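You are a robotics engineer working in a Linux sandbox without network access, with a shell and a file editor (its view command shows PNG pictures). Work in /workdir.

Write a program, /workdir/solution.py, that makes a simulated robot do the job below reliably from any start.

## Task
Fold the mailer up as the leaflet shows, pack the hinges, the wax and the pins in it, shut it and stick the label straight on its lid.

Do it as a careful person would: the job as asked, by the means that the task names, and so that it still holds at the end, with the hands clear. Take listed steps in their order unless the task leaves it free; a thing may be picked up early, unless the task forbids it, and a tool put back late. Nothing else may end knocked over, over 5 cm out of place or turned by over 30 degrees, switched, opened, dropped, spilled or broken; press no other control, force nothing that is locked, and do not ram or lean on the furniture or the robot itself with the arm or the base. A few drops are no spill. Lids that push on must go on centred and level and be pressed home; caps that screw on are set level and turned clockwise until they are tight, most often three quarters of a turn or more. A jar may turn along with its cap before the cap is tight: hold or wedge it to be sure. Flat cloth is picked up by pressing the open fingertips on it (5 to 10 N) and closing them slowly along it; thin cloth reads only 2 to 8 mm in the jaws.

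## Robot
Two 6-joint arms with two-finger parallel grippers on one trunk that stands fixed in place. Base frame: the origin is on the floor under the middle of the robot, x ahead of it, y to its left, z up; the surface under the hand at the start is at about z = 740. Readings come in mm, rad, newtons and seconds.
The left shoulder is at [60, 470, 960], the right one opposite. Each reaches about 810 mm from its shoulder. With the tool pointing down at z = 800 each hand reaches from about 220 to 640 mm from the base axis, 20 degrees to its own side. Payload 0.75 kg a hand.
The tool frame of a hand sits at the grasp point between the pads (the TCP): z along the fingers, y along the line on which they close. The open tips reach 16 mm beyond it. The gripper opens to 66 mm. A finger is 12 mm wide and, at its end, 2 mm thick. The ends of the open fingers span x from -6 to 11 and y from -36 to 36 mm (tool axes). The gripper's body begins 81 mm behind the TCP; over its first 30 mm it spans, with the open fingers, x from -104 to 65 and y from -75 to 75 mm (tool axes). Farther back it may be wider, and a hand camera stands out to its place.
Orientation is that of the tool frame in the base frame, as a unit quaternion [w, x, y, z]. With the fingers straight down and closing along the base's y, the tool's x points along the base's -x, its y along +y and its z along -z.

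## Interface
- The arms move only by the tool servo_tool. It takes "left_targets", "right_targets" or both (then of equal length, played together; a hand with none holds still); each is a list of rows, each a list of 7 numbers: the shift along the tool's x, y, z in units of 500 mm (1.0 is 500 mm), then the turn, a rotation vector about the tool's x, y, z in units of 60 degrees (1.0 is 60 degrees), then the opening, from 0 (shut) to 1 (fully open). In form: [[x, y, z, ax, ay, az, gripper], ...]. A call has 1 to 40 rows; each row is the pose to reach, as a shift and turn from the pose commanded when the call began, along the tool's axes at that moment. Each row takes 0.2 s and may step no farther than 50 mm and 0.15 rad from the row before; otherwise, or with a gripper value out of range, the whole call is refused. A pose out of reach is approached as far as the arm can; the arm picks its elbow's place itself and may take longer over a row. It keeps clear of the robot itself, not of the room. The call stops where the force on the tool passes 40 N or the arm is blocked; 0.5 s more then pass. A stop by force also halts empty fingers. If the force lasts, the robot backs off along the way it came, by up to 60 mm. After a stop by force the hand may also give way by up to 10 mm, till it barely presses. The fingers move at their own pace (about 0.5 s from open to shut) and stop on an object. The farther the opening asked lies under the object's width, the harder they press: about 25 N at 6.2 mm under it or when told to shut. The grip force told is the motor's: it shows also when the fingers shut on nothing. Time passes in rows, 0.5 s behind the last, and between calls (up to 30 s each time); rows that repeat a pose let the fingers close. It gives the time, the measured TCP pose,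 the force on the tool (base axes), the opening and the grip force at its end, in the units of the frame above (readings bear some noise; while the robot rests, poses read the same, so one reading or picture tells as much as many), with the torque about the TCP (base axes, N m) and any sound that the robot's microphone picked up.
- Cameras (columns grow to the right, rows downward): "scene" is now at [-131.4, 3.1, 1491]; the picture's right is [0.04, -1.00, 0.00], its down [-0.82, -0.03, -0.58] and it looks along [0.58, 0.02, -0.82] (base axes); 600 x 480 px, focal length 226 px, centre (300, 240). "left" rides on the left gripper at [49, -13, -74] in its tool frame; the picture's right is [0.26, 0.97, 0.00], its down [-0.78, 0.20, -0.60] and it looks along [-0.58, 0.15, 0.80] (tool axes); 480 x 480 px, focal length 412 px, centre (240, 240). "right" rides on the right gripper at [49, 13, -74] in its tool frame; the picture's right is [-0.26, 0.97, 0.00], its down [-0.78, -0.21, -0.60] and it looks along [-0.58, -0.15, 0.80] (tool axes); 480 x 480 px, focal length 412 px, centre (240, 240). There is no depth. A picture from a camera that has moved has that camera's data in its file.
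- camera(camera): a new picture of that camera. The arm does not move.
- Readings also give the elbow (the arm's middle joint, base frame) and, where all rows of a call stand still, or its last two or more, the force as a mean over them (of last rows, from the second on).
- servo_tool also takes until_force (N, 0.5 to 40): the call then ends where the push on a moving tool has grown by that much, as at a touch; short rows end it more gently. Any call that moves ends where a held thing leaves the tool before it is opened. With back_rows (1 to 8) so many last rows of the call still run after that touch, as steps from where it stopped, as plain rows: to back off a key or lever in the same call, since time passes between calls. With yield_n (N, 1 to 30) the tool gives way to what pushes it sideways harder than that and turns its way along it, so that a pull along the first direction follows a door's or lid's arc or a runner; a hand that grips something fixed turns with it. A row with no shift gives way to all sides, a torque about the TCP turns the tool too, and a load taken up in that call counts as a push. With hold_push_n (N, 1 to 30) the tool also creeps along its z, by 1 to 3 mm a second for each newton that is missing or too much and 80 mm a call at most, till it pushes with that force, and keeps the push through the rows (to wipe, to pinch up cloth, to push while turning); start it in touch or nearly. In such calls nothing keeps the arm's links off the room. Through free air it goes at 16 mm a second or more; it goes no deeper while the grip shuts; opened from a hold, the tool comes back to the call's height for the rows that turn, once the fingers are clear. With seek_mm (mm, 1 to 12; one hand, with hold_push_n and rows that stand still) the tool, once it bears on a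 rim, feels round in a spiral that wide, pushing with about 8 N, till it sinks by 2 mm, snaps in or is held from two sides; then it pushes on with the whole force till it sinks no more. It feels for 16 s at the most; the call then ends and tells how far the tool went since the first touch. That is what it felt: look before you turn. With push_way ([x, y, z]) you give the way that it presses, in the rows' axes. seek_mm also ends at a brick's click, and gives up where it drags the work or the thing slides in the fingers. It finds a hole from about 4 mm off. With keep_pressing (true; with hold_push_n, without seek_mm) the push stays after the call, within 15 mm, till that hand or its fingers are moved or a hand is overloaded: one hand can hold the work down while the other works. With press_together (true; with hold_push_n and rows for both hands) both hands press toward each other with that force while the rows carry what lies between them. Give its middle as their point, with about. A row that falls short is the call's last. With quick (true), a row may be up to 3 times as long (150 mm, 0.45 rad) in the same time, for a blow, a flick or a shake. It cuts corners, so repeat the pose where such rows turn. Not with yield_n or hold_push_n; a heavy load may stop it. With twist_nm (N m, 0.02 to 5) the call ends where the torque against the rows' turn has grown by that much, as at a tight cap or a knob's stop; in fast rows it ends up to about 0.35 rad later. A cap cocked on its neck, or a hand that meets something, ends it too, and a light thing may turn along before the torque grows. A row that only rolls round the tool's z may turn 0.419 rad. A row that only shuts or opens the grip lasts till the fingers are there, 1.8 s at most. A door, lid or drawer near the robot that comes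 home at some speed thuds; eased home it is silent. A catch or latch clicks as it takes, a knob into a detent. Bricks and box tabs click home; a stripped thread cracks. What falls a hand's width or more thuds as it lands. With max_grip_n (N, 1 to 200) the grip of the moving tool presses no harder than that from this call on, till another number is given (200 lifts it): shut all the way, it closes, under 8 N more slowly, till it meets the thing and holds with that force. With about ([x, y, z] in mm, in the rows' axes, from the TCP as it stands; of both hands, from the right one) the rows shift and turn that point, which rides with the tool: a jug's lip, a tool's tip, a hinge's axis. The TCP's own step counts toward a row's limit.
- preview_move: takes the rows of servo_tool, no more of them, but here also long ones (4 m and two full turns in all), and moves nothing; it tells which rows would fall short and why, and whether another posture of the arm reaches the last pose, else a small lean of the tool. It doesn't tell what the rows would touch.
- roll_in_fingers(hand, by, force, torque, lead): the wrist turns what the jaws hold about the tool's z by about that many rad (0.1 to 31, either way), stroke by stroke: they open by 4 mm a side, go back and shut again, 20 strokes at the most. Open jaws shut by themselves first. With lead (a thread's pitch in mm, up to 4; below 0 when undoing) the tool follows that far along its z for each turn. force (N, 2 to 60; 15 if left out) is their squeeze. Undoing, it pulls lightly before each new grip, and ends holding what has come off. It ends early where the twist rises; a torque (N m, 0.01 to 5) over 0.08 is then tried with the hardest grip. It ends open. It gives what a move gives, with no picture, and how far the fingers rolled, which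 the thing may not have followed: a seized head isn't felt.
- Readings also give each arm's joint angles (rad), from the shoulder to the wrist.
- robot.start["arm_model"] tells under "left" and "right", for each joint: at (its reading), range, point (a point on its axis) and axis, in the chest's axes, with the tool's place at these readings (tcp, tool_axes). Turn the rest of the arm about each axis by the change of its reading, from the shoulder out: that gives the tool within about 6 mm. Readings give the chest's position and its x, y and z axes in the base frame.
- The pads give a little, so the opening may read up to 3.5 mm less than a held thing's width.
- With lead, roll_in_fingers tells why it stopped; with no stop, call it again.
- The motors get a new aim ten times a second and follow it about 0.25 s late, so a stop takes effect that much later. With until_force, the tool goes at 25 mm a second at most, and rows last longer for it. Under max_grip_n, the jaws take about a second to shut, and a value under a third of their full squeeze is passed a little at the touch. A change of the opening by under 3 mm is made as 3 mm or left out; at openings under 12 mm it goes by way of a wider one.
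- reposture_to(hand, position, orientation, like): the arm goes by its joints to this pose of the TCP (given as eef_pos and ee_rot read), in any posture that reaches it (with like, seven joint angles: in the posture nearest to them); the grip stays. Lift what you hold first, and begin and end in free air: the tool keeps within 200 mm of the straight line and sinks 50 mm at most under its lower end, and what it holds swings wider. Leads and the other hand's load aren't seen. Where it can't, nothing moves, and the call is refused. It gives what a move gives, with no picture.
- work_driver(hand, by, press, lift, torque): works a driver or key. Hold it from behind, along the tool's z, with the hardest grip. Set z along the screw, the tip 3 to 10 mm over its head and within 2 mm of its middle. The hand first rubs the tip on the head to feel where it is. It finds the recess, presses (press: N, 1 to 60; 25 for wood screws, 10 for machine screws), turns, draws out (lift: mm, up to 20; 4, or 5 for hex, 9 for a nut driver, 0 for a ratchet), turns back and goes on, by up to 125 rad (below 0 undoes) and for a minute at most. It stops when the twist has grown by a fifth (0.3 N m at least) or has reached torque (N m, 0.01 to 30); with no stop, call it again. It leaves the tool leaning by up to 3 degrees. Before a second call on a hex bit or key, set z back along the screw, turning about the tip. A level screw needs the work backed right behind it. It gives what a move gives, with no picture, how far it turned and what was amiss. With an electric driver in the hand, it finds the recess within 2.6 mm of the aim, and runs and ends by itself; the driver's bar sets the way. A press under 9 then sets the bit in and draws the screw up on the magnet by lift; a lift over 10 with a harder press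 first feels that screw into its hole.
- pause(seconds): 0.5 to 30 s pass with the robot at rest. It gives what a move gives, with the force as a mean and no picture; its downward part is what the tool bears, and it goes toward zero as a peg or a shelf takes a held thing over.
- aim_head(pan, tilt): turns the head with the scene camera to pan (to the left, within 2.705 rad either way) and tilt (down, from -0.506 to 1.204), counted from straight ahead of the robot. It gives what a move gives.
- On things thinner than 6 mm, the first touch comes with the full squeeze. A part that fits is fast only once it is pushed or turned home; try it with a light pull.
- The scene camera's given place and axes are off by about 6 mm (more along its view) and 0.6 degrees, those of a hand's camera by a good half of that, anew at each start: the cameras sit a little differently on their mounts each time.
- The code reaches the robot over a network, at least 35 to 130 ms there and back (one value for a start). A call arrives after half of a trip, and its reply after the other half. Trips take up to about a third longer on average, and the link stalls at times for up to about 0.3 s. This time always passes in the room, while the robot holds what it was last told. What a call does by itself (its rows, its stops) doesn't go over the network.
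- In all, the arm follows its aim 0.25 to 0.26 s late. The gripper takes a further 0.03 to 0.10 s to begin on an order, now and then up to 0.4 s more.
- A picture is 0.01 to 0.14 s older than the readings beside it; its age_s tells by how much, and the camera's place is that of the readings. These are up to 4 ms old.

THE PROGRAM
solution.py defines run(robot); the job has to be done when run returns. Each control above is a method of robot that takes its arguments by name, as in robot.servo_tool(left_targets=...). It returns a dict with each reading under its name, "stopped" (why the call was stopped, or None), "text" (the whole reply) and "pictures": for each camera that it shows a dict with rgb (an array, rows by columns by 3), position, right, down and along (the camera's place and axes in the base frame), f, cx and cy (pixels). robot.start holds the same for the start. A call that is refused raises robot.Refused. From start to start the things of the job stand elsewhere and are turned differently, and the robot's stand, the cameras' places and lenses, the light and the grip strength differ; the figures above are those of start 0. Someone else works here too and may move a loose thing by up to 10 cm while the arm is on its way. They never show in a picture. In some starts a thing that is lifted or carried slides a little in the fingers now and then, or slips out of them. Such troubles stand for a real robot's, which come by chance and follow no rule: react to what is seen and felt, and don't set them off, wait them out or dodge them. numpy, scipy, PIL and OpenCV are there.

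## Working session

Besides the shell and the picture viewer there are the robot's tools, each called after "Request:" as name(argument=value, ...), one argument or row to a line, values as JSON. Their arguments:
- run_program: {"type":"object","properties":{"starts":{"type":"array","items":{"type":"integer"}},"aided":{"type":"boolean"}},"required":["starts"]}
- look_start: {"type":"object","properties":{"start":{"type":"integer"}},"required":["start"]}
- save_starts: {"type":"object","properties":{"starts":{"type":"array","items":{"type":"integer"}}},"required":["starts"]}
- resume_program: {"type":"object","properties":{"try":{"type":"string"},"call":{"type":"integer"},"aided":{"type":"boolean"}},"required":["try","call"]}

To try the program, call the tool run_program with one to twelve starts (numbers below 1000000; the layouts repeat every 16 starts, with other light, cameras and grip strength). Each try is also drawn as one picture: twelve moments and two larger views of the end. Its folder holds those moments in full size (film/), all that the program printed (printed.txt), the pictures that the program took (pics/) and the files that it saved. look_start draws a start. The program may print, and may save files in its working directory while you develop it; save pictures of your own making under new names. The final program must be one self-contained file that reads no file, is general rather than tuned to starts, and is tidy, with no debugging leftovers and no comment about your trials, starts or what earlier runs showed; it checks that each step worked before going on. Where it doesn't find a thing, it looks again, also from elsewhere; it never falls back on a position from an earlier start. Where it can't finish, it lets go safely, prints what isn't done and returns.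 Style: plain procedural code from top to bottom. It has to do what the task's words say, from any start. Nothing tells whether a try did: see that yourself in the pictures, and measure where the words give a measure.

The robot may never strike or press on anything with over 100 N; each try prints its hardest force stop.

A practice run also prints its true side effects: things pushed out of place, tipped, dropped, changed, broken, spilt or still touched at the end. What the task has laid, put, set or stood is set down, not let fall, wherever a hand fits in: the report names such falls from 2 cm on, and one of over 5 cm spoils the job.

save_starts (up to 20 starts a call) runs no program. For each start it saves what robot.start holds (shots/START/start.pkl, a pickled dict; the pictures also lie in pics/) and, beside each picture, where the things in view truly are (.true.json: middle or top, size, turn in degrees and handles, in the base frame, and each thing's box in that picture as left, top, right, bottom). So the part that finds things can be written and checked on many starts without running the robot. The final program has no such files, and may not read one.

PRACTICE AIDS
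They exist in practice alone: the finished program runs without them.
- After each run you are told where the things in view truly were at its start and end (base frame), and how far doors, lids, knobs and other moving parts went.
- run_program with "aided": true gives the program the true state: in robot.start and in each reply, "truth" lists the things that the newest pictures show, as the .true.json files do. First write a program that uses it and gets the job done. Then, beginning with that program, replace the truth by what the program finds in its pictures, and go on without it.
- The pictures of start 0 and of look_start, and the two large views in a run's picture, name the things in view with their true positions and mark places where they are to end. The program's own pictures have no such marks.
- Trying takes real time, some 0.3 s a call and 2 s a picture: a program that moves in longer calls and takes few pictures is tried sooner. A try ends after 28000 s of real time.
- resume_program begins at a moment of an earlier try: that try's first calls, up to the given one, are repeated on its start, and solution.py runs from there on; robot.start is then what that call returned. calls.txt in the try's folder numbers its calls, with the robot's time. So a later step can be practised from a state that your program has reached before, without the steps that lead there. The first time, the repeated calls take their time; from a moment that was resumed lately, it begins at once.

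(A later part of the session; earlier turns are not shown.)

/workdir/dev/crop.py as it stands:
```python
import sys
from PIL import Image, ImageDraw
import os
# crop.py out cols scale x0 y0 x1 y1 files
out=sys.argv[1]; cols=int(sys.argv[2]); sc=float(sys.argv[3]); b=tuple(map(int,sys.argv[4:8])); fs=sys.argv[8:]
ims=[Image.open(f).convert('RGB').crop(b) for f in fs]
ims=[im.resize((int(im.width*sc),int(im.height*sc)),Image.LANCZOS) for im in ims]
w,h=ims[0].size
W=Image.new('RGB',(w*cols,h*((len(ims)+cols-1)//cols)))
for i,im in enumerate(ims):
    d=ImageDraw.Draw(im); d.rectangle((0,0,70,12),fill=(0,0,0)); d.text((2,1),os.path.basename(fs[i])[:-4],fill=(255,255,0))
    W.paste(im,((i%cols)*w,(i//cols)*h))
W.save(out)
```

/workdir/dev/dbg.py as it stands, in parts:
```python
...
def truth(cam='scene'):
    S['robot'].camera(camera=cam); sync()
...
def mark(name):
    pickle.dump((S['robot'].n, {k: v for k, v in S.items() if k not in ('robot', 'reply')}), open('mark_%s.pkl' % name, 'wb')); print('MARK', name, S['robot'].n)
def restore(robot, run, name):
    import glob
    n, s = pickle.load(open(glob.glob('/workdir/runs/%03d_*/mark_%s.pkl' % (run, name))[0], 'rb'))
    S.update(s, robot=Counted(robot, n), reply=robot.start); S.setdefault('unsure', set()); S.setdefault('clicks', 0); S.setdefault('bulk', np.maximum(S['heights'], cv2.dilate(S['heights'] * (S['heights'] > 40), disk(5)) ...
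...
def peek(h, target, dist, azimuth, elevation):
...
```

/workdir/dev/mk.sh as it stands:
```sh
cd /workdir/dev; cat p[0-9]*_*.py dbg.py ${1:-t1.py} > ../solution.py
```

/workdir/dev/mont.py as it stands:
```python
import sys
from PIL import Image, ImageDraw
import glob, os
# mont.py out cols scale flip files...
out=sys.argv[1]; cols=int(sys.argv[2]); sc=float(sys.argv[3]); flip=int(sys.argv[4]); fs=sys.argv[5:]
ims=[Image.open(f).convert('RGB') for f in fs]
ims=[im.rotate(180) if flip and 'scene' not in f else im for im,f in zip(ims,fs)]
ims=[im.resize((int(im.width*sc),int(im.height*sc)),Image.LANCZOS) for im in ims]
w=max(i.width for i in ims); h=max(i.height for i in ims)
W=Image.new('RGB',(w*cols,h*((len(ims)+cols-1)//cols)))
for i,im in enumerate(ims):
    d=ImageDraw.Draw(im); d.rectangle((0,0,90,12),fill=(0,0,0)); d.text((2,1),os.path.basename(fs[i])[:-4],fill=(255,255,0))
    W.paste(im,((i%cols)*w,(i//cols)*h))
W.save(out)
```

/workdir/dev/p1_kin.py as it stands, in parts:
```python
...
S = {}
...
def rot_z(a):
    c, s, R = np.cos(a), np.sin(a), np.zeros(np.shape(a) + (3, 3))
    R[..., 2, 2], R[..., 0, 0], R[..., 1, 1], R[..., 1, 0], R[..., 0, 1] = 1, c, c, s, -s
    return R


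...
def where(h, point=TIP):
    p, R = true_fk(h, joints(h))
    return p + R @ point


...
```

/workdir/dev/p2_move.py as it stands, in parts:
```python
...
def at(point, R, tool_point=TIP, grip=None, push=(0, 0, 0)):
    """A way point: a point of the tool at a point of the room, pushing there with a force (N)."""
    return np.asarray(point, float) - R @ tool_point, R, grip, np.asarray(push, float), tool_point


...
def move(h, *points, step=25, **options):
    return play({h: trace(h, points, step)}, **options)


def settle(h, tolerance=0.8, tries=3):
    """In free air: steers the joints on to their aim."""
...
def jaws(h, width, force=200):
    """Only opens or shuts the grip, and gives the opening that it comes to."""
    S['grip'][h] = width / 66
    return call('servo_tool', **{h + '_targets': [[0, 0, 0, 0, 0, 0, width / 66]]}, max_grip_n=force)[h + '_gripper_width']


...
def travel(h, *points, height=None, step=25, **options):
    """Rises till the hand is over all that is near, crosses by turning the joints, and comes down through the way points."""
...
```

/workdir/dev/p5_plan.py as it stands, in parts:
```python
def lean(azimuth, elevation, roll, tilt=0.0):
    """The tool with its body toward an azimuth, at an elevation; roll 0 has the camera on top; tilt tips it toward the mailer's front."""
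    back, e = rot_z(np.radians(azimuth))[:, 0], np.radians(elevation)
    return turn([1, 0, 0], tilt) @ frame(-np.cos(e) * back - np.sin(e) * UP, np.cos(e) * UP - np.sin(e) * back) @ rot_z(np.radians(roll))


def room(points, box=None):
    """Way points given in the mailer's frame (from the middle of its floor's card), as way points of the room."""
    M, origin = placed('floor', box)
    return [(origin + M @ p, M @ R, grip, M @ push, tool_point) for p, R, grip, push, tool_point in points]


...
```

View /workdir/m.png

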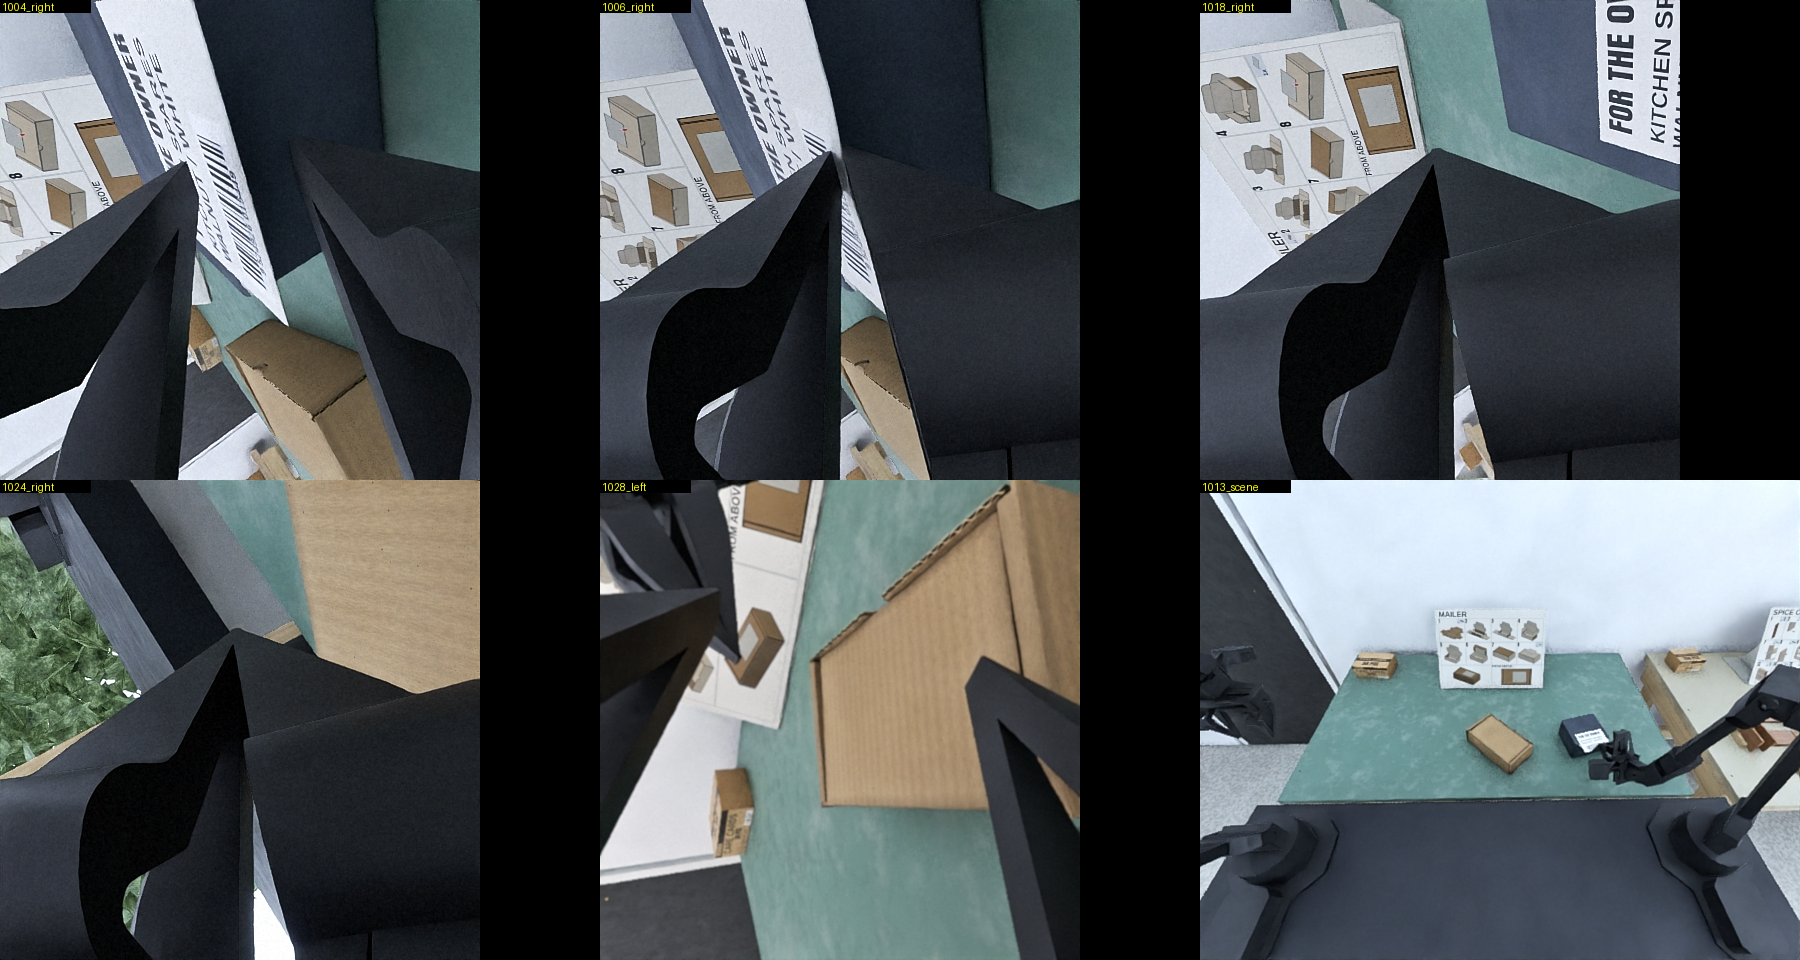

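```bash
cd /workdir; cat > dev/t1.py <<'E'
def run(robot):
    restore(robot, 80, 'label'); S['only'] = []
    L = S['T']['label']; place = dict(x=L['centre'][0], y=L['centre'][1], yaw=np.radians(L['yaw'])); h = 'right'
    S['bulk'] = 0 * S['bulk']
    def pt(y, z, w, el=30): return room([at([0, y, 73.5 + z], lean(-90, el, 90), grip=w / 66)], place)[0]
    def show(tag):
        truth('left'); L = S['T']['label']; M = rot_z(place['yaw'])
        o = np.array([place['x'], place['y'], 815])
        print(tag, 'tip', M.T @ (where(h) - o), 'F', M.T @ np.array(S['reply'][h + '_force']), 'g', S['reply'][h + '_gripper_width'], 'L', 'label' in S['fresh'], M.T @ (L['centre'] - o), L['foot_top_z'], L['tilt'])
    peek('left', [place['x'], place['y'], 830], 330, L['yaw'] + 180, 20)
    travel(h, pt(-60, 12, 24), pt(-45, 0, 24)); settle(h)
    move(h, pt(-24, 0, 24), step=5); settle(h); show('open')
    jaws(h, 0, 10); show('shut')
    mark('shut')
    for y, z, el in ((-21, 8, 40), (-15, 15, 55), (-6, 20, 70), (0, 25, 80), (7, 32, 85), (14, 39, 85), (22, 47, 85), (30, 55, 85), (36, 64, 85), (36, 90, 85)):
        move(h, pt(y, z, 0, el), step=5); show((y, z))
    truth(h)
    mark('held')
E
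sh dev/mk.sh
```

```text
(no output)
```

Request:
resume_program(
  try="080_start7",
  call=909,
  aided=true,
)

```text
start 7: the program ran to its end; ended at 2135 s after 36 calls; force stops 0; side effects: none; picture: runs/083_start7/film.png
truly, at the start (base frame, mm): mailer middle [365.0, 29.0, 741.0], turned -107.0 degrees; hinges middle [320.0, 397.0, 753.0], turned -41.0 degrees; mailer inside top [369.0, 28.0, 743.0], turned -107.0 degrees; wax middle [482.0, 465.0, 750.0], turned -83.0 degrees; pins middle [619.0, 186.0, 752.0], turned 80.0 degrees; label middle [417.0, -301.0, 815.0], turned -75.0 degrees; mailer left inner wall middle [420.0, 207.0, 741.0], turned to 0.0 degrees (shut 90.0, open 0.0); mailer left wall top middle [411.0, 179.0, 741.0], turned to 0.0 degrees (shut 90.0, open 0.0); mailer left front ear middle [324.0, 166.0, 741.0], turned to -0.0 degrees (shut 90.0, open 0.0); mailer left outer wall middle [402.0, 149.0, 741.0], turned to -0.0 degrees (shut 90.0, open 0.0); mailer right front ear middle [253.0, -61.0, 741.0], turned to -0.0 degrees (shut 90.0, open 0.0); mailer right outer wall middle [327.0, -92.0, 741.0], turned to -0.0 degrees (shut 90.0, open 0.0); mailer front wall middle [287.0, 53.0, 741.0], turned to 0.0 degrees (shut 90.0, open 0.0); mailer right wall top middle [318.0, -121.0, 741.0], turned to 0.0 degrees (shut 90.0, open 0.0); mailer left back ear middle [477.0, 118.0, 741.0], turned to 0.0 degrees (shut 90.0, open 0.0); mailer right inner wall middle [309.0, -150.0, 741.0], turned to 0.0 degrees (shut 90.0, open 0.0)
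truly, at the end (base frame, mm): label middle [419.0, -300.0, 815.0], turned -75.0 degrees; mailer left wall top middle [345.0, -83.0, 796.0], turned to 90.5 degrees (shut 90.0, open 0.0); mailer left inner wall middle [348.0, -81.0, 769.0], turned to 88.7 degrees (shut 90.0, open 0.0); mailer left outer wall middle [343.0, -86.0, 769.0], turned to 89.5 degrees (shut 90.0, open 0.0); label feeder middle [465.0, -287.0, 777.0], turned -75.0 degrees; mailer lid middle [412.0, -16.0, 794.0], turned to 91.3 degrees (shut 90.0, open 0.0); mailer front wall middle [451.0, -55.0, 769.0], turned to 89.2 degrees (shut 90.0, open 0.0); mailer tuck flap middle [449.0, -53.0, 768.0], turned to 88.3 degrees (shut 90.0, open 0.0); mailer back wall middle [375.0, 22.0, 769.0], turned to 91.3 degrees (shut 90.0, open 0.0)
truly, parts that move: mailer left inner wall turns from 90 (shut) to 0 (open) degrees: 0 at the start, 0 to 88.7 on the way, 88.7 at the end; mailer left wall top turns from 90 (shut) to 0 (open) degrees: 0 at the start, 0 to 90.5 on the way, 90.5 at the end; mailer left front ear turns from 90 (shut) to 0 (open) degrees: -0 at the start, -0 to -0 on the way, -0 at the end; mailer left outer wall turns from 90 (shut) to 0 (open) degrees: -0 at the start, -0 to 89.5 on the way, 89.5 at the end; mailer right front ear turns from 90 (shut) to 0 (open) degrees: -0 at the start, -0 to -0 on the way, -0 at the end; mailer right outer wall turns from 90 (shut) to 0 (open) degrees: -0 at the start, -0 to -0 on the way, -0 at the end; mailer front wall turns from 90 (shut) to 0 (open) degrees: 0 at the start, 0 to 89.2 on the way, 89.2 at the end; mailer right wall top turns from 90 (shut) to 0 (open) degrees: 0 at the start, 0 to 89.7 on the way, 89.7 at the end
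peek 105.0 20 0.74 45
open tip [  2.4 -23.4   1.8] F [-0.  -0.5 -4.5] g 24.2 L True [0. 0. 0.] [815.0, 816.0] 0
shut tip [  3.1 -21.2   7. ] F [ 0.7 -5.4  4.6] g 0.0 L True [0. 0. 6.] [815.0, 827.0] 0
MARK shut 924
(-21, 8) tip [  3.1 -19.9   9.5] F [ 3.6 -0.5 -3. ] g 0.0 L True [0. 0. 8.] [815.0, 831.0] 0
(-15, 15) tip [  2.8 -17.   12.2] F [ 0.7  5.  -7.2] g 0.0 L True [ 0.  0. 10.] [815.0, 835.0] 0
(-6, 20) tip [  1.3 -13.4  13.7] F [  3.5 -10.   -1.5] g 0.0 L True [ 0.  0. 11.] [815.0, 838.0] 0
(0, 25) tip [  0.4 -10.6  15.6] F [  1.9 -11.9  -2.3] g 0.0 L True [ 0.  0. 12.] [815.0, 839.0] 0
(7, 32) tip [-0.3 -5.9 21.1] F [  1.7 -14.9  -3.4] g 0.0 L True [-0.4  2.2 15. ] [817.0, 842.0] 2
(14, 39) tip [-1.   4.3 27.7] F [  1.  -10.9  -5.8] g 0.4 L True [ 0.1  4.1 17. ] [819.0, 844.0] 3
STOP stopped in row 1 (right hand): the held thing left the tool; the commanded pose is now the measured one []
(22, 47) tip [-1.5 10.1 31.5] F [ 0.8 -2.3 -1.2] g 0.0 L True [0.3 1.  0. ] [814.0, 816.0] 0
(30, 55) tip [ 1.2 30.9 53.9] F [ 0.4 -4.8  0.1] g 0.0 L True [0.3 1.  0. ] [814.0, 816.0] 0
(36, 64) tip [ 0.1 37.  63.6] F [ 0.9 -4.8 -0.9] g 0.0 L True [0.3 1.  0. ] [814.0, 816.0] 0
(36, 90) tip [ 0.6 36.5 91.8] F [-0.6  1.3 -2.9] g 0.0 L True [0.3 1.  0. ] [814.0, 816.0] 0
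MARK held 945
```

```bash
cd /workdir; P=runs/083_start7/pics; ls $P | grep png | sort -n | tail -16; python dev/crop.py m.png 4 1.8 120 120 360 360 $(ls $P/*left.png | sort -t/ -k4 -n | tail -12)
```

```text
994_scene.png
997_left.png
1007_left.png
1009_left.png
1011_left.png
1013_left.png
1015_left.png
1017_left.png
1019_left.png
1021_left.png
1023_left.png
1025_left.png
1027_left.png
1029_left.png
1030_right.png
```

View /workdir/m.png

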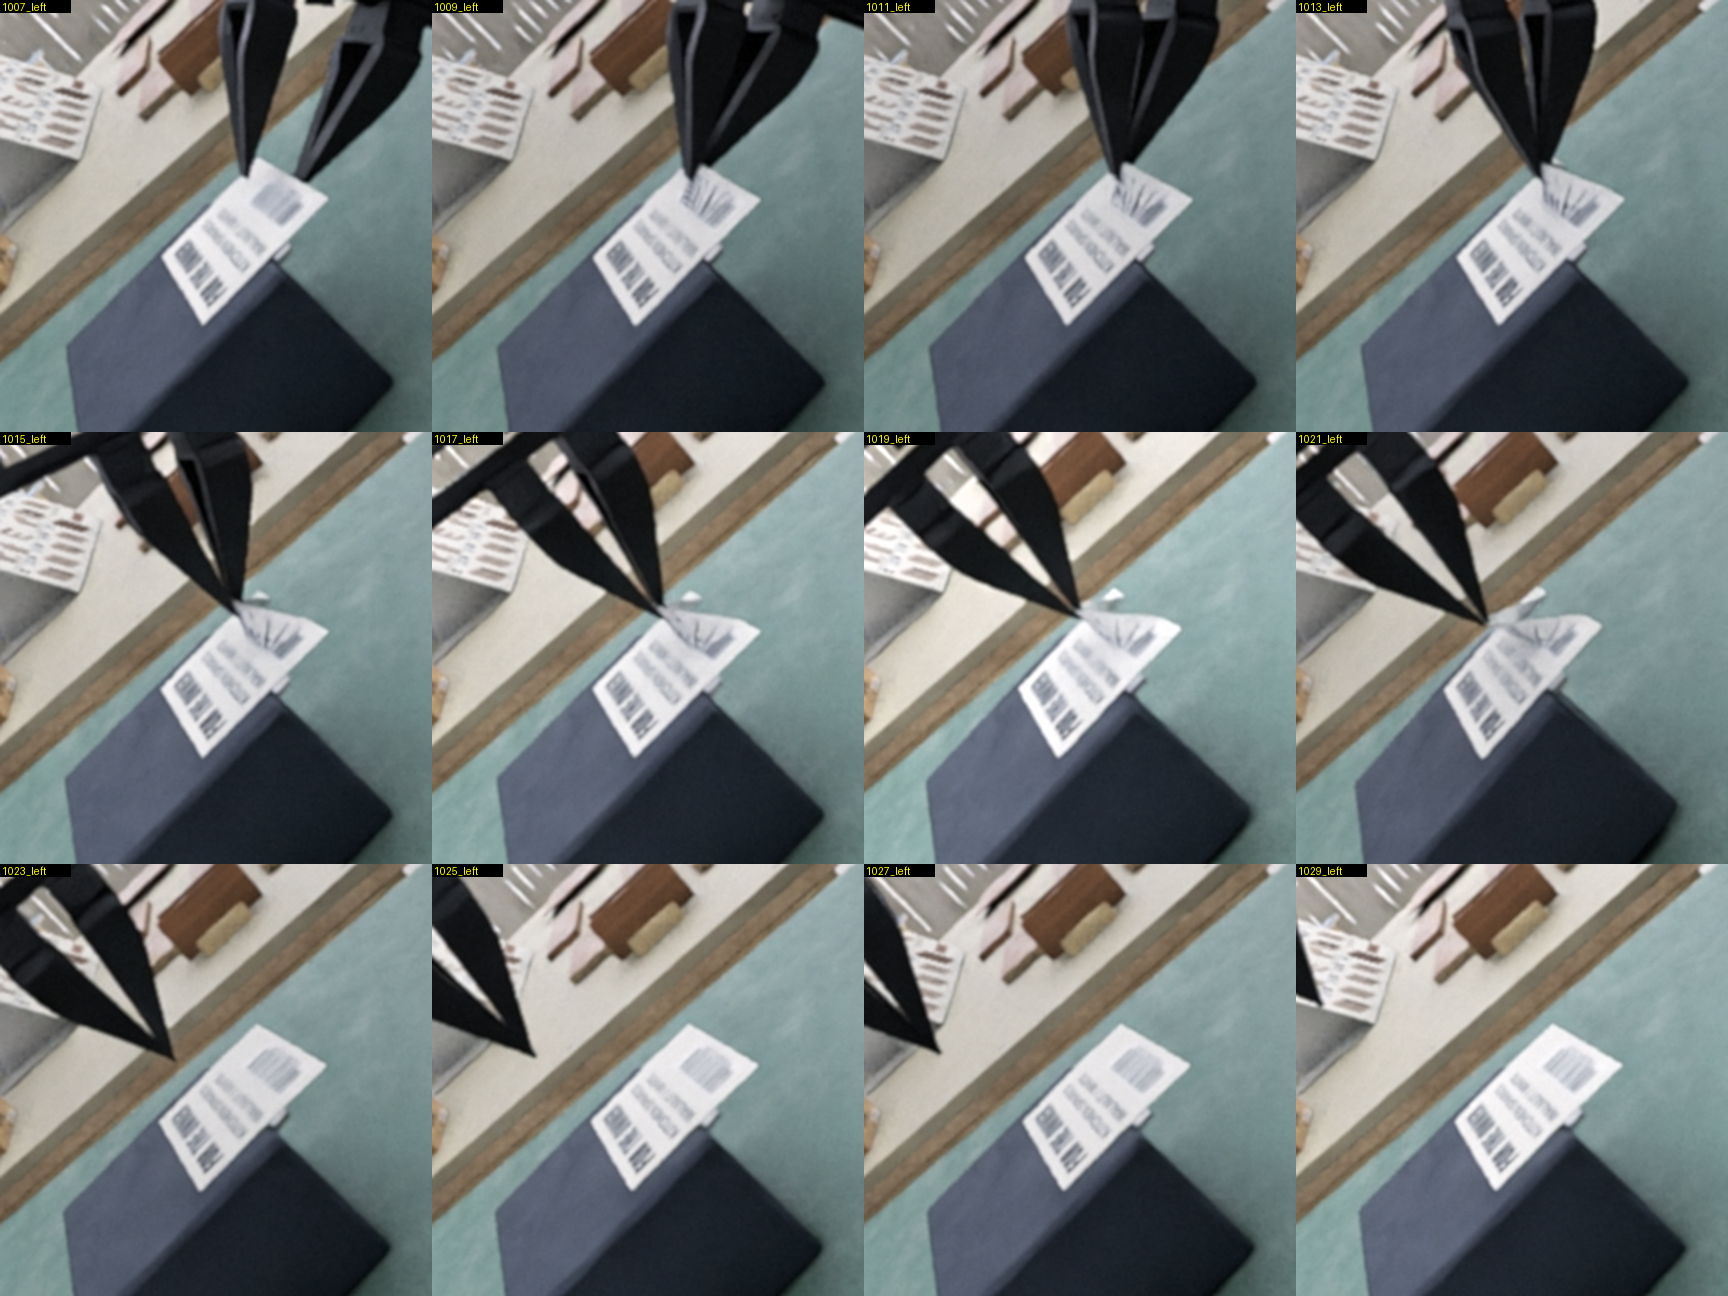

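```bash
cd /workdir; cat > dev/t1.py <<'E'
def run(robot):
    restore(robot, 30, 'cal'); S['only'] = []
    L = S['T']['label']; place = dict(x=L['centre'][0], y=L['centre'][1], yaw=np.radians(L['yaw'])); h = 'right'
    S['bulk'] = 0 * S['bulk']
    def pt(y, z, w, el=15, x=0): return room([at([x, y, 73.5 + z], lean(-90, el, 90), grip=w / 66)], place)[0]
    def show(tag):
        truth('left'); L = S['T']['label']; M = rot_z(place['yaw'])
        o = np.array([place['x'], place['y'], 815])
        print(tag, 'tip', M.T @ (where(h) - o), 'F', M.T @ np.array(S['reply'][h + '_force']), 'g', S['reply'][h + '_gripper_width'], S['reply'][h + '_gripper_force'], 'L', M.T @ (L['centre'] - o), L['foot_top_z'], L['tilt'])
    peek('left', [place['x'], place['y'], 815], 200, L['yaw'] + 180, 12)
    travel(h, pt(-60, 12, 16), pt(-45, 0, 16)); settle(h)
    move(h, pt(-17, 0, 16), step=5); settle(h); show('open')
    mark('open')
    jaws(h, 0, 200); show('shut')
    for y, z, el in ((-17, 3, 15), (-17, 6, 15), (-17, 10, 15), (-17, 15, 15), (-17, 20, 15), (-17, 30, 15), (-17, 45, 15), (-17, 70, 15)):
        move(h, pt(y, z, 0, el), step=3); show((y, z))
    truth(h)
E
sh dev/mk.sh; ls runs | grep 030
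```

```text
030_start7
```

Request:
resume_program(
  try="030_start7",
  call=64,
  aided=true,
)

```text
start 7: the program ran to its end; ended at 215 s after 27 calls; force stops 0; side effects: parcel label is still touched; picture: runs/084_start7/film.png
truly, at the start (base frame, mm): mailer middle [365.0, 29.0, 741.0], turned -107.0 degrees; hinges middle [320.0, 397.0, 753.0], turned -41.0 degrees; mailer inside top [369.0, 28.0, 743.0], turned -107.0 degrees; wax middle [482.0, 465.0, 750.0], turned -83.0 degrees; pins middle [619.0, 186.0, 752.0], turned 80.0 degrees; label middle [417.0, -301.0, 815.0], turned -75.0 degrees; mailer left inner wall middle [420.0, 207.0, 741.0], turned to 0.0 degrees (shut 90.0, open 0.0); mailer left wall top middle [411.0, 179.0, 741.0], turned to 0.0 degrees (shut 90.0, open 0.0); mailer left front ear middle [324.0, 166.0, 741.0], turned to -0.0 degrees (shut 90.0, open 0.0); mailer left outer wall middle [402.0, 149.0, 741.0], turned to -0.0 degrees (shut 90.0, open 0.0); mailer right front ear middle [253.0, -61.0, 741.0], turned to -0.0 degrees (shut 90.0, open 0.0); mailer right outer wall middle [327.0, -92.0, 741.0], turned to -0.0 degrees (shut 90.0, open 0.0); mailer front wall middle [287.0, 53.0, 741.0], turned to 0.0 degrees (shut 90.0, open 0.0); mailer right wall top middle [318.0, -121.0, 741.0], turned to 0.0 degrees (shut 90.0, open 0.0); mailer left back ear middle [477.0, 118.0, 741.0], turned to 0.0 degrees (shut 90.0, open 0.0); mailer right inner wall middle [309.0, -150.0, 741.0], turned to 0.0 degrees (shut 90.0, open 0.0)
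truly, at the end (base frame, mm): mailer middle [365.0, 29.0, 741.0], turned -107.0 degrees; hinges middle [320.0, 397.0, 753.0], turned -41.0 degrees; mailer inside top [369.0, 28.0, 743.0], turned -107.0 degrees; wax middle [482.0, 465.0, 750.0], turned -83.0 degrees; pins middle [619.0, 186.0, 752.0], turned 80.0 degrees; label middle [409.0, -306.0, 860.0], turned -74.0 degrees; label feeder middle [429.0, -300.0, 803.0], turned -74.0 degrees; mailer right inner wall middle [309.0, -150.0, 741.0], turned to 0.0 degrees (shut 90.0, open 0.0); mailer right wall top middle [318.0, -121.0, 741.0], turned to 0.0 degrees (shut 90.0, open 0.0); mailer right back ear middle [406.0, -108.0, 741.0], turned to 0.0 degrees (shut 90.0, open 0.0); mailer right lid wing middle [488.0, -122.0, 741.0], turned to 0.0 degrees (shut 90.0, open 0.0); mailer right outer wall middle [327.0, -92.0, 741.0], turned to -0.0 degrees (shut 90.0, open 0.0); mailer right front ear middle [253.0, -61.0, 741.0], turned to -0.0 degrees (shut 90.0, open 0.0); mailer back wall middle [443.0, 4.0, 741.0], turned to -0.0 degrees (shut 90.0, open 0.0); mailer lid middle [519.0, -19.0, 741.0], turned to -0.0 degrees (shut 90.0, open 0.0); mailer tuck flap middle [592.0, -42.0, 741.0], turned to -0.0 degrees (shut 90.0, open 0.0)
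truly, parts that move: mailer left inner wall turns from 90 (shut) to 0 (open) degrees: 0 at the start, 0 to 0 on the way, 0 at the end; mailer left wall top turns from 90 (shut) to 0 (open) degrees: 0 at the start, 0 to 0 on the way, 0 at the end; mailer left front ear turns from 90 (shut) to 0 (open) degrees: -0 at the start, -0 to -0 on the way, -0 at the end; mailer left outer wall turns from 90 (shut) to 0 (open) degrees: -0 at the start, -0 to -0 on the way, -0 at the end; mailer right front ear turns from 90 (shut) to 0 (open) degrees: -0 at the start, -0 to -0 on the way, -0 at the end; mailer right outer wall turns from 90 (shut) to 0 (open) degrees: -0 at the start, -0 to -0 on the way, -0 at the end; mailer front wall turns from 90 (shut) to 0 (open) degrees: 0 at the start, 0 to 0 on the way, 0 at the end; mailer right wall top turns from 90 (shut) to 0 (open) degrees: 0 at the start, 0 to 0 on the way, 0 at the end
peek 105.0 12 1.25 240
open tip [ -0.5 -16.5   0.4] F [-1.5  1.7  2.5] g 16.2 0.0 L [0. 0. 0.] [815.0, 816.0] 0
MARK open 72
shut tip [ -0.3 -16.3   2. ] F [-1.1  1.1  5.6] g 0.0 32.1 L [0. 0. 3.] [815.0, 821.0] 0
(-17, 3) tip [ -0.4 -16.4   2.4] F [ 1.7  5.1 -8.7] g 0.0 31.7 L [0. 0. 4.] [815.0, 822.0] 0
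(-17, 6) tip [ -0.5 -16.5   2.5] F [ -1.6   6.5 -15.4] g 0.0 31.9 L [0. 0. 4.] [815.0, 822.0] 0
(-17, 10) tip [ -0.5 -17.3   2.8] F [  0.3   8.2 -19.6] g 0.0 31.6 L [0. 0. 4.] [815.0, 823.0] 0
(-17, 15) tip [ -0.9 -19.9   4.1] F [ -0.2   5.7 -23.8] g 0.0 32.4 L [ 0.2 -3.2  5. ] [816.0, 825.0] 1
(-17, 20) tip [ -0.6 -21.4  10.2] F [ -0.3   4.2 -22.3] g 0.0 32.0 L [-0.3 -5.1 10. ] [820.0, 830.0] 4
(-17, 30) tip [ -0.8 -21.2  19.8] F [ -0.9   3.7 -22.8] g 0.0 31.9 L [-0.1 -4.1 17. ] [825.0, 840.0] 8
(-17, 45) tip [  0.  -22.1  32. ] F [ -1.6   5.6 -22.7] g 0.0 32.0 L [ 0.6 -5.3 27. ] [832.0, 852.0] 16
(-17, 70) tip [  2.  -24.2  53.6] F [ -1.5   6.3 -26.2] g 0.0 32.2 L [ 2.8 -9.  45. ] [842.0, 878.0] 31
```

```bash
cd /workdir; python - <<'E'
import json,glob
seen=set()
for f in sorted(glob.glob('shots/*/pics/*.true.json')):
    d=json.load(open(f))
    for t in d['things']:
        if 'label' in t['name'] and t['name'] not in seen:
            seen.add(t['name']); print(f,t)
    if not 'k' in seen: seen.add('k'); print([k for k in d])
E
P=runs/084_start7/pics; ls $P | grep png | sort -n | tail -14;  python dev/mont.py m.png 3 1.2 0 $(ls $P/*left.png | sort -t/ -k4 -n | tail -10 | sed -n '1p;2p;5p;8p;10p') $(ls $P/*right.png | sort -t/ -k4 -n | tail -1)
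```

```text
shots/0/pics/000_left.true.json {'name': 'label', 'centre': [502.0, -200.0, 815.0], 'size': [90.0, 70.0, 0.0], 'yaw': -127.0, 'tilt': 0, 'foot_top_z': [815.0, 816.0]}
['time_s', 'things']
shots/11/pics/000_left.true.json {'name': 'label feeder', 'centre': [332.0, -220.0, 777.0], 'size': [120.0, 118.0, 75.0], 'yaw': -72.0, 'tilt': 0, 'foot_top_z': [740.0, 815.0]}
094_left.png
096_left.png
099_left.png
101_left.png
103_left.png
105_left.png
107_left.png
109_left.png
111_left.png
113_left.png
114_right.png
```

View /workdir/m.png

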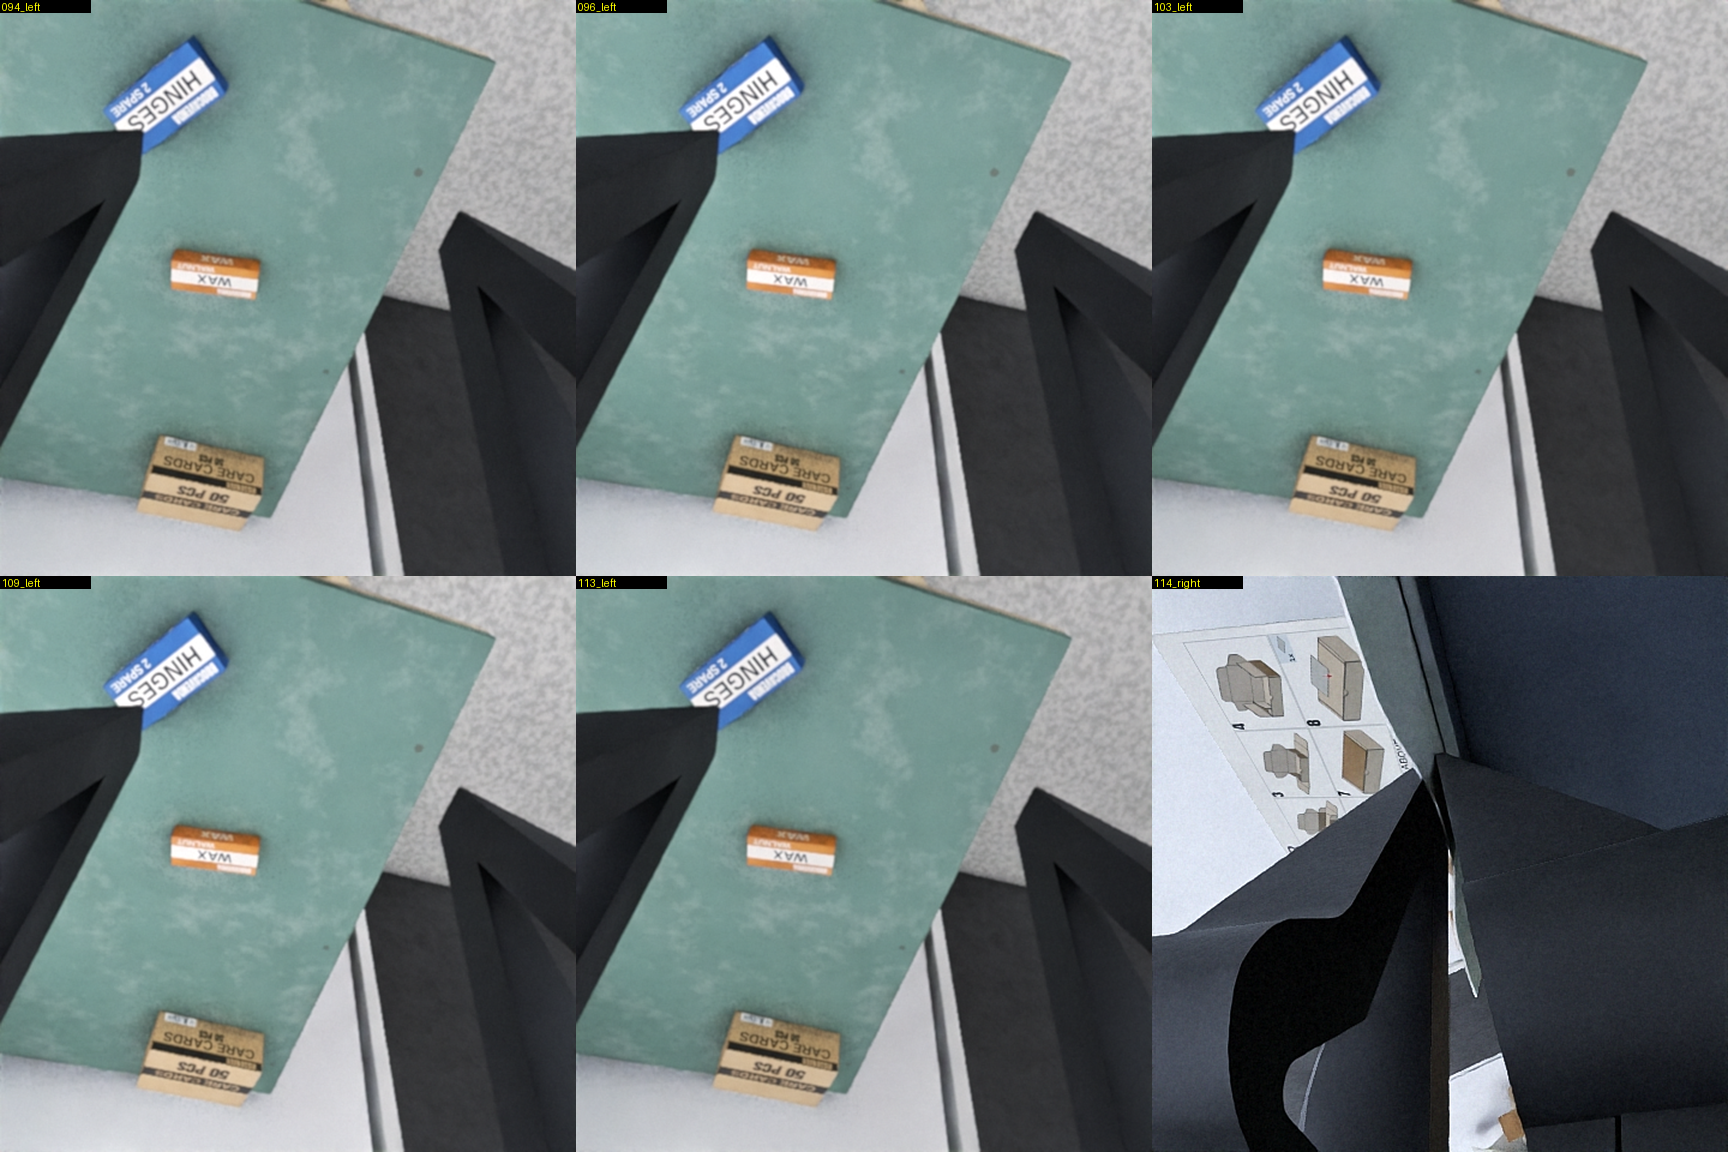

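```bash
cd /workdir; python - <<'E'
from PIL import Image
import numpy as np
im=np.array(Image.open('runs/084_start7/pics/114_right.png').convert('RGB')).astype(float)
a=Image.fromarray((255*(im/255)**0.55).astype(np.uint8)).crop((120,0,360,400)).resize((600,1000),Image.LANCZOS)
im=np.array(Image.open('runs/082_start7/pics/1004_right.png').convert('RGB')).astype(float)
b=Image.fromarray((255*(im/255)**0.55).astype(np.uint8)).crop((80,0,400,400)).resize((800,1000),Image.LANCZOS)
W=Image.new('RGB',(1400,1000)); W.paste(a,(0,0)); W.paste(b,(600,0)); W.save('m.png')
E
```

```text
(no output)
```

View /workdir/m.png

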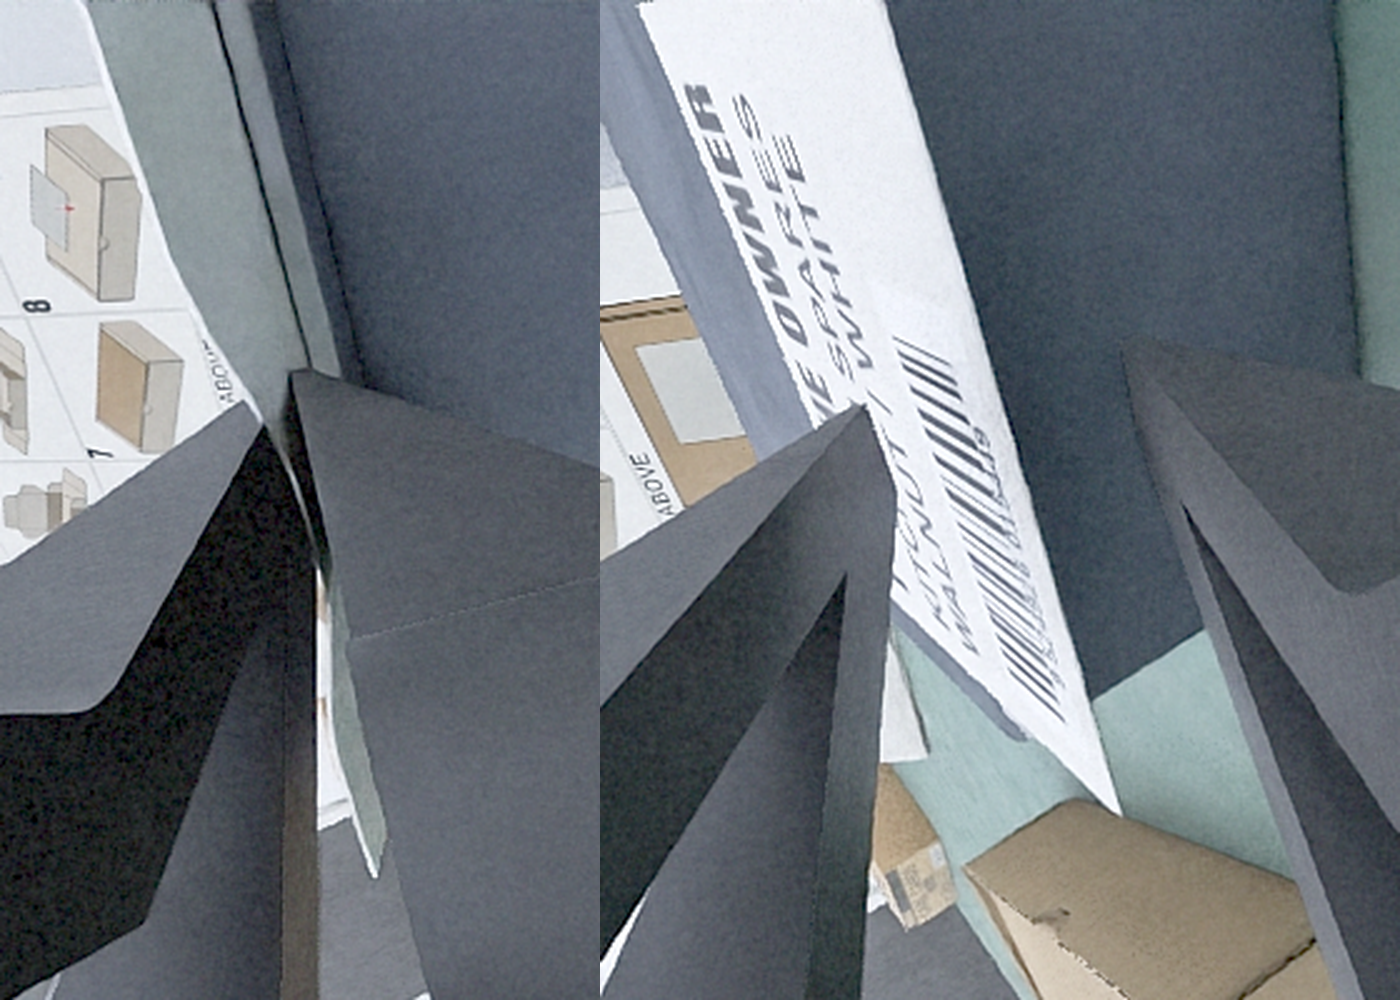

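```bash
cd /workdir; cat > dev/t1.py <<'E'
def run(robot):
    restore(robot, 84, 'open'); S['only'] = []
    L = S['T']['label']; place = dict(x=L['centre'][0], y=L['centre'][1], yaw=np.radians(L['yaw'])); h = 'right'
    def pt(y, z, w, el=15, x=0): return room([at([x, y, 73.5 + z], lean(-90, el, 90), grip=w / 66)], place)[0]
    def show(tag):
        truth(); L = S['T']['label']; M = rot_z(place['yaw'])
        o = np.array([place['x'], place['y'], 815])
        print(tag, 'tip', M.T @ (where(h) - o), 'F', M.T @ np.array(S['reply'][h + '_force']), 'g', S['reply'][h + '_gripper_width'], S['reply'][h + '_gripper_force'], 'L', M.T @ (L['centre'] - o), L['foot_top_z'], L['tilt'], M.T @ (S['T'].get('label feeder', L)['centre'] - o))
    move(h, pt(-19, -1, 16), step=3)
    jaws(h, 0, 200); show('shut')
    for y, z in ((-22, -1), (-26, -2), (-30, -3), (-35, -4), (-40, -5), (-50, -6), (-60, -7), (-75, -8)):
        move(h, pt(y, z, 0), step=3); show((y, z))
    truth(h)
E
sh dev/mk.sh
```

```text
(no output)
```

Request:
resume_program(
  try="084_start7",
  call=72,
  aided=true,
)

```text
start 7: the program ran to its end; ended at 214 s after 20 calls; force stops 0; side effects: parcel label is still touched; picture: runs/085_start7/film.png
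truly, at the start (base frame, mm): mailer middle [365.0, 29.0, 741.0], turned -107.0 degrees; hinges middle [320.0, 397.0, 753.0], turned -41.0 degrees; mailer inside top [369.0, 28.0, 743.0], turned -107.0 degrees; wax middle [482.0, 465.0, 750.0], turned -83.0 degrees; pins middle [619.0, 186.0, 752.0], turned 80.0 degrees; label middle [417.0, -301.0, 815.0], turned -75.0 degrees; mailer left inner wall middle [420.0, 207.0, 741.0], turned to 0.0 degrees (shut 90.0, open 0.0); mailer left wall top middle [411.0, 179.0, 741.0], turned to 0.0 degrees (shut 90.0, open 0.0); mailer left front ear middle [324.0, 166.0, 741.0], turned to -0.0 degrees (shut 90.0, open 0.0); mailer left outer wall middle [402.0, 149.0, 741.0], turned to -0.0 degrees (shut 90.0, open 0.0); mailer right front ear middle [253.0, -61.0, 741.0], turned to -0.0 degrees (shut 90.0, open 0.0); mailer right outer wall middle [327.0, -92.0, 741.0], turned to -0.0 degrees (shut 90.0, open 0.0); mailer front wall middle [287.0, 53.0, 741.0], turned to 0.0 degrees (shut 90.0, open 0.0); mailer right wall top middle [318.0, -121.0, 741.0], turned to 0.0 degrees (shut 90.0, open 0.0); mailer left back ear middle [477.0, 118.0, 741.0], turned to 0.0 degrees (shut 90.0, open 0.0); mailer right inner wall middle [309.0, -150.0, 741.0], turned to 0.0 degrees (shut 90.0, open 0.0)
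truly, at the end (base frame, mm): mailer middle [365.0, 29.0, 741.0], turned -107.0 degrees; hinges middle [320.0, 397.0, 753.0], turned -41.0 degrees; mailer inside top [369.0, 28.0, 743.0], turned -107.0 degrees; wax middle [482.0, 465.0, 750.0], turned -83.0 degrees; pins middle [619.0, 186.0, 752.0], turned 80.0 degrees; label middle [397.0, -306.0, 817.0], turned -75.0 degrees; label feeder middle [445.0, -292.0, 780.0], turned -75.0 degrees; mailer right inner wall middle [309.0, -150.0, 741.0], turned to 0.0 degrees (shut 90.0, open 0.0); mailer right wall top middle [318.0, -121.0, 741.0], turned to 0.0 degrees (shut 90.0, open 0.0); mailer right back ear middle [406.0, -108.0, 741.0], turned to 0.0 degrees (shut 90.0, open 0.0); mailer right outer wall middle [327.0, -92.0, 741.0], turned to -0.0 degrees (shut 90.0, open 0.0); mailer right lid wing middle [488.0, -122.0, 741.0], turned to 0.0 degrees (shut 90.0, open 0.0); mailer right front ear middle [253.0, -61.0, 741.0], turned to -0.0 degrees (shut 90.0, open 0.0); mailer back wall middle [443.0, 4.0, 741.0], turned to -0.0 degrees (shut 90.0, open 0.0); mailer lid middle [519.0, -19.0, 741.0], turned to -0.0 degrees (shut 90.0, open 0.0); mailer tuck flap middle [592.0, -42.0, 741.0], turned to -0.0 degrees (shut 90.0, open 0.0)
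truly, parts that move: mailer left inner wall turns from 90 (shut) to 0 (open) degrees: 0 at the start, 0 to 0 on the way, 0 at the end; mailer left wall top turns from 90 (shut) to 0 (open) degrees: 0 at the start, 0 to 0 on the way, 0 at the end; mailer left front ear turns from 90 (shut) to 0 (open) degrees: -0 at the start, -0 to -0 on the way, -0 at the end; mailer left outer wall turns from 90 (shut) to 0 (open) degrees: -0 at the start, -0 to -0 on the way, -0 at the end; mailer right front ear turns from 90 (shut) to 0 (open) degrees: -0 at the start, -0 to -0 on the way, -0 at the end; mailer right outer wall turns from 90 (shut) to 0 (open) degrees: -0 at the start, -0 to -0 on the way, -0 at the end; mailer front wall turns from 90 (shut) to 0 (open) degrees: 0 at the start, 0 to 0 on the way, 0 at the end; mailer right wall top turns from 90 (shut) to 0 (open) degrees: 0 at the start, 0 to 0 on the way, 0 at the end
shut tip [ -1.9 -18.8   2.6] F [0.9 7.3 3. ] g 0.0 31.9 L [0. 0. 3.] [815.0, 821.0] 0 [ -0.4  48.8 -38. ]
(-22, -1) tip [ -1.9 -18.9   2.6] F [ 0.1 13.6  2.7] g 0.0 31.9 L [0. 0. 3.] [815.0, 821.0] 0 [ -0.4  48.8 -38. ]
(-26, -2) tip [ -1.8 -19.1   2.7] F [-0.6 16.9  1.4] g 0.0 32.6 L [0. 0. 3.] [815.0, 821.0] 0 [ -0.4  48.8 -37. ]
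(-30, -3) tip [ -1.8 -21.4   2.3] F [ 0.2 18.8  0.3] g 0.0 31.7 L [-0.5 -1.9  3. ] [814.0, 821.0] 1 [  0.1  46.6 -36. ]
(-35, -4) tip [ -1.9 -28.4   2.4] F [-0.5 14.7  3.4] g 0.2 32.8 L [-0.4 -9.2  3. ] [814.0, 821.0] 1 [ -0.8  39.6 -36. ]
(-40, -5) tip [ -2.  -31.3   2.7] F [ 0.1 17.7  3.9] g 0.0 32.0 L [ -0.2 -12.4   3. ] [815.0, 821.0] 0 [ -0.6  36.4 -37. ]
(-50, -6) tip [ -2.2 -39.7   2.1] F [-2.3 17.3  4.9] g 0.0 32.1 L [ -0.3 -20.6   2. ] [813.0, 820.0] 3 [ -1.4  29.4 -35. ]
STOP None ["right hand out of reach, approached as far as the arm can: row 1 (row 1: the arm would meet the robot's body; short by 3.0 mm and 0.0 rad)"]
(-60, -7) tip [ -2.1 -39.9   2. ] F [-0.4 16.5  5. ] g 0.0 32.1 L [ -0.3 -20.6   2. ] [813.0, 820.0] 3 [ -1.4  29.4 -35. ]
STOP None ["right hand out of reach, approached as far as the arm can: row 1 (row 1: the arm would meet the robot's body; short by 7.0 mm and 0.017 rad)"]
(-75, -8) tip [ -2.1 -40.    2. ] F [-2.  16.8  5.3] g 0.0 32.5 L [ -0.3 -20.6   2. ] [813.0, 820.0] 3 [ -1.4  29.4 -35. ]
```

```bash
cd /workdir; cat > dev/t1.py <<'E'
def run(robot):
    restore(robot, 84, 'open'); S['only'] = []
    L = S['T']['label']; place = dict(x=L['centre'][0], y=L['centre'][1], yaw=np.radians(L['yaw'])); h = 'right'
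    def pt(x, y, z, w, el=15, az=-90): return room([at([x, y, 73.5 + z], lean(az, el, 90), grip=w / 66)], place)[0]
    def show(tag):
        truth('right'); L = S['T']['label']; M = rot_z(place['yaw'])
        o = np.array([place['x'], place['y'], 815])
        print(tag, 'tip', M.T @ (where(h) - o), 'F', M.T @ np.array(S['reply'][h + '_force']), 'g', S['reply'][h + '_gripper_width'], S['reply'][h + '_gripper_force'], 'L', M.T @ (L['centre'] - o), L['foot_top_z'], L['tilt'])
    move(h, pt(0, -45, 0, 16), pt(38, -45, 0, 16), pt(38, -20, 0, 16), step=6); settle(h)
    jaws(h, 0, 200); show('shut')
    for x, y, z, el in ((38, -18, 5, 35), (38, -14, 9, 55), (38, -10, 11, 75), (38, -7, 13, 90), (38, -3, 16, 100), (37, 2, 20, 105), (35, 8, 25, 105), (32, 15, 32, 105), (28, 24, 40, 105), (22, 34, 52, 105)):
        move(h, pt(x, y, z, 0, el), step=3); show((x, y, z))
E
sh dev/mk.sh
```

```text
(no output)
```

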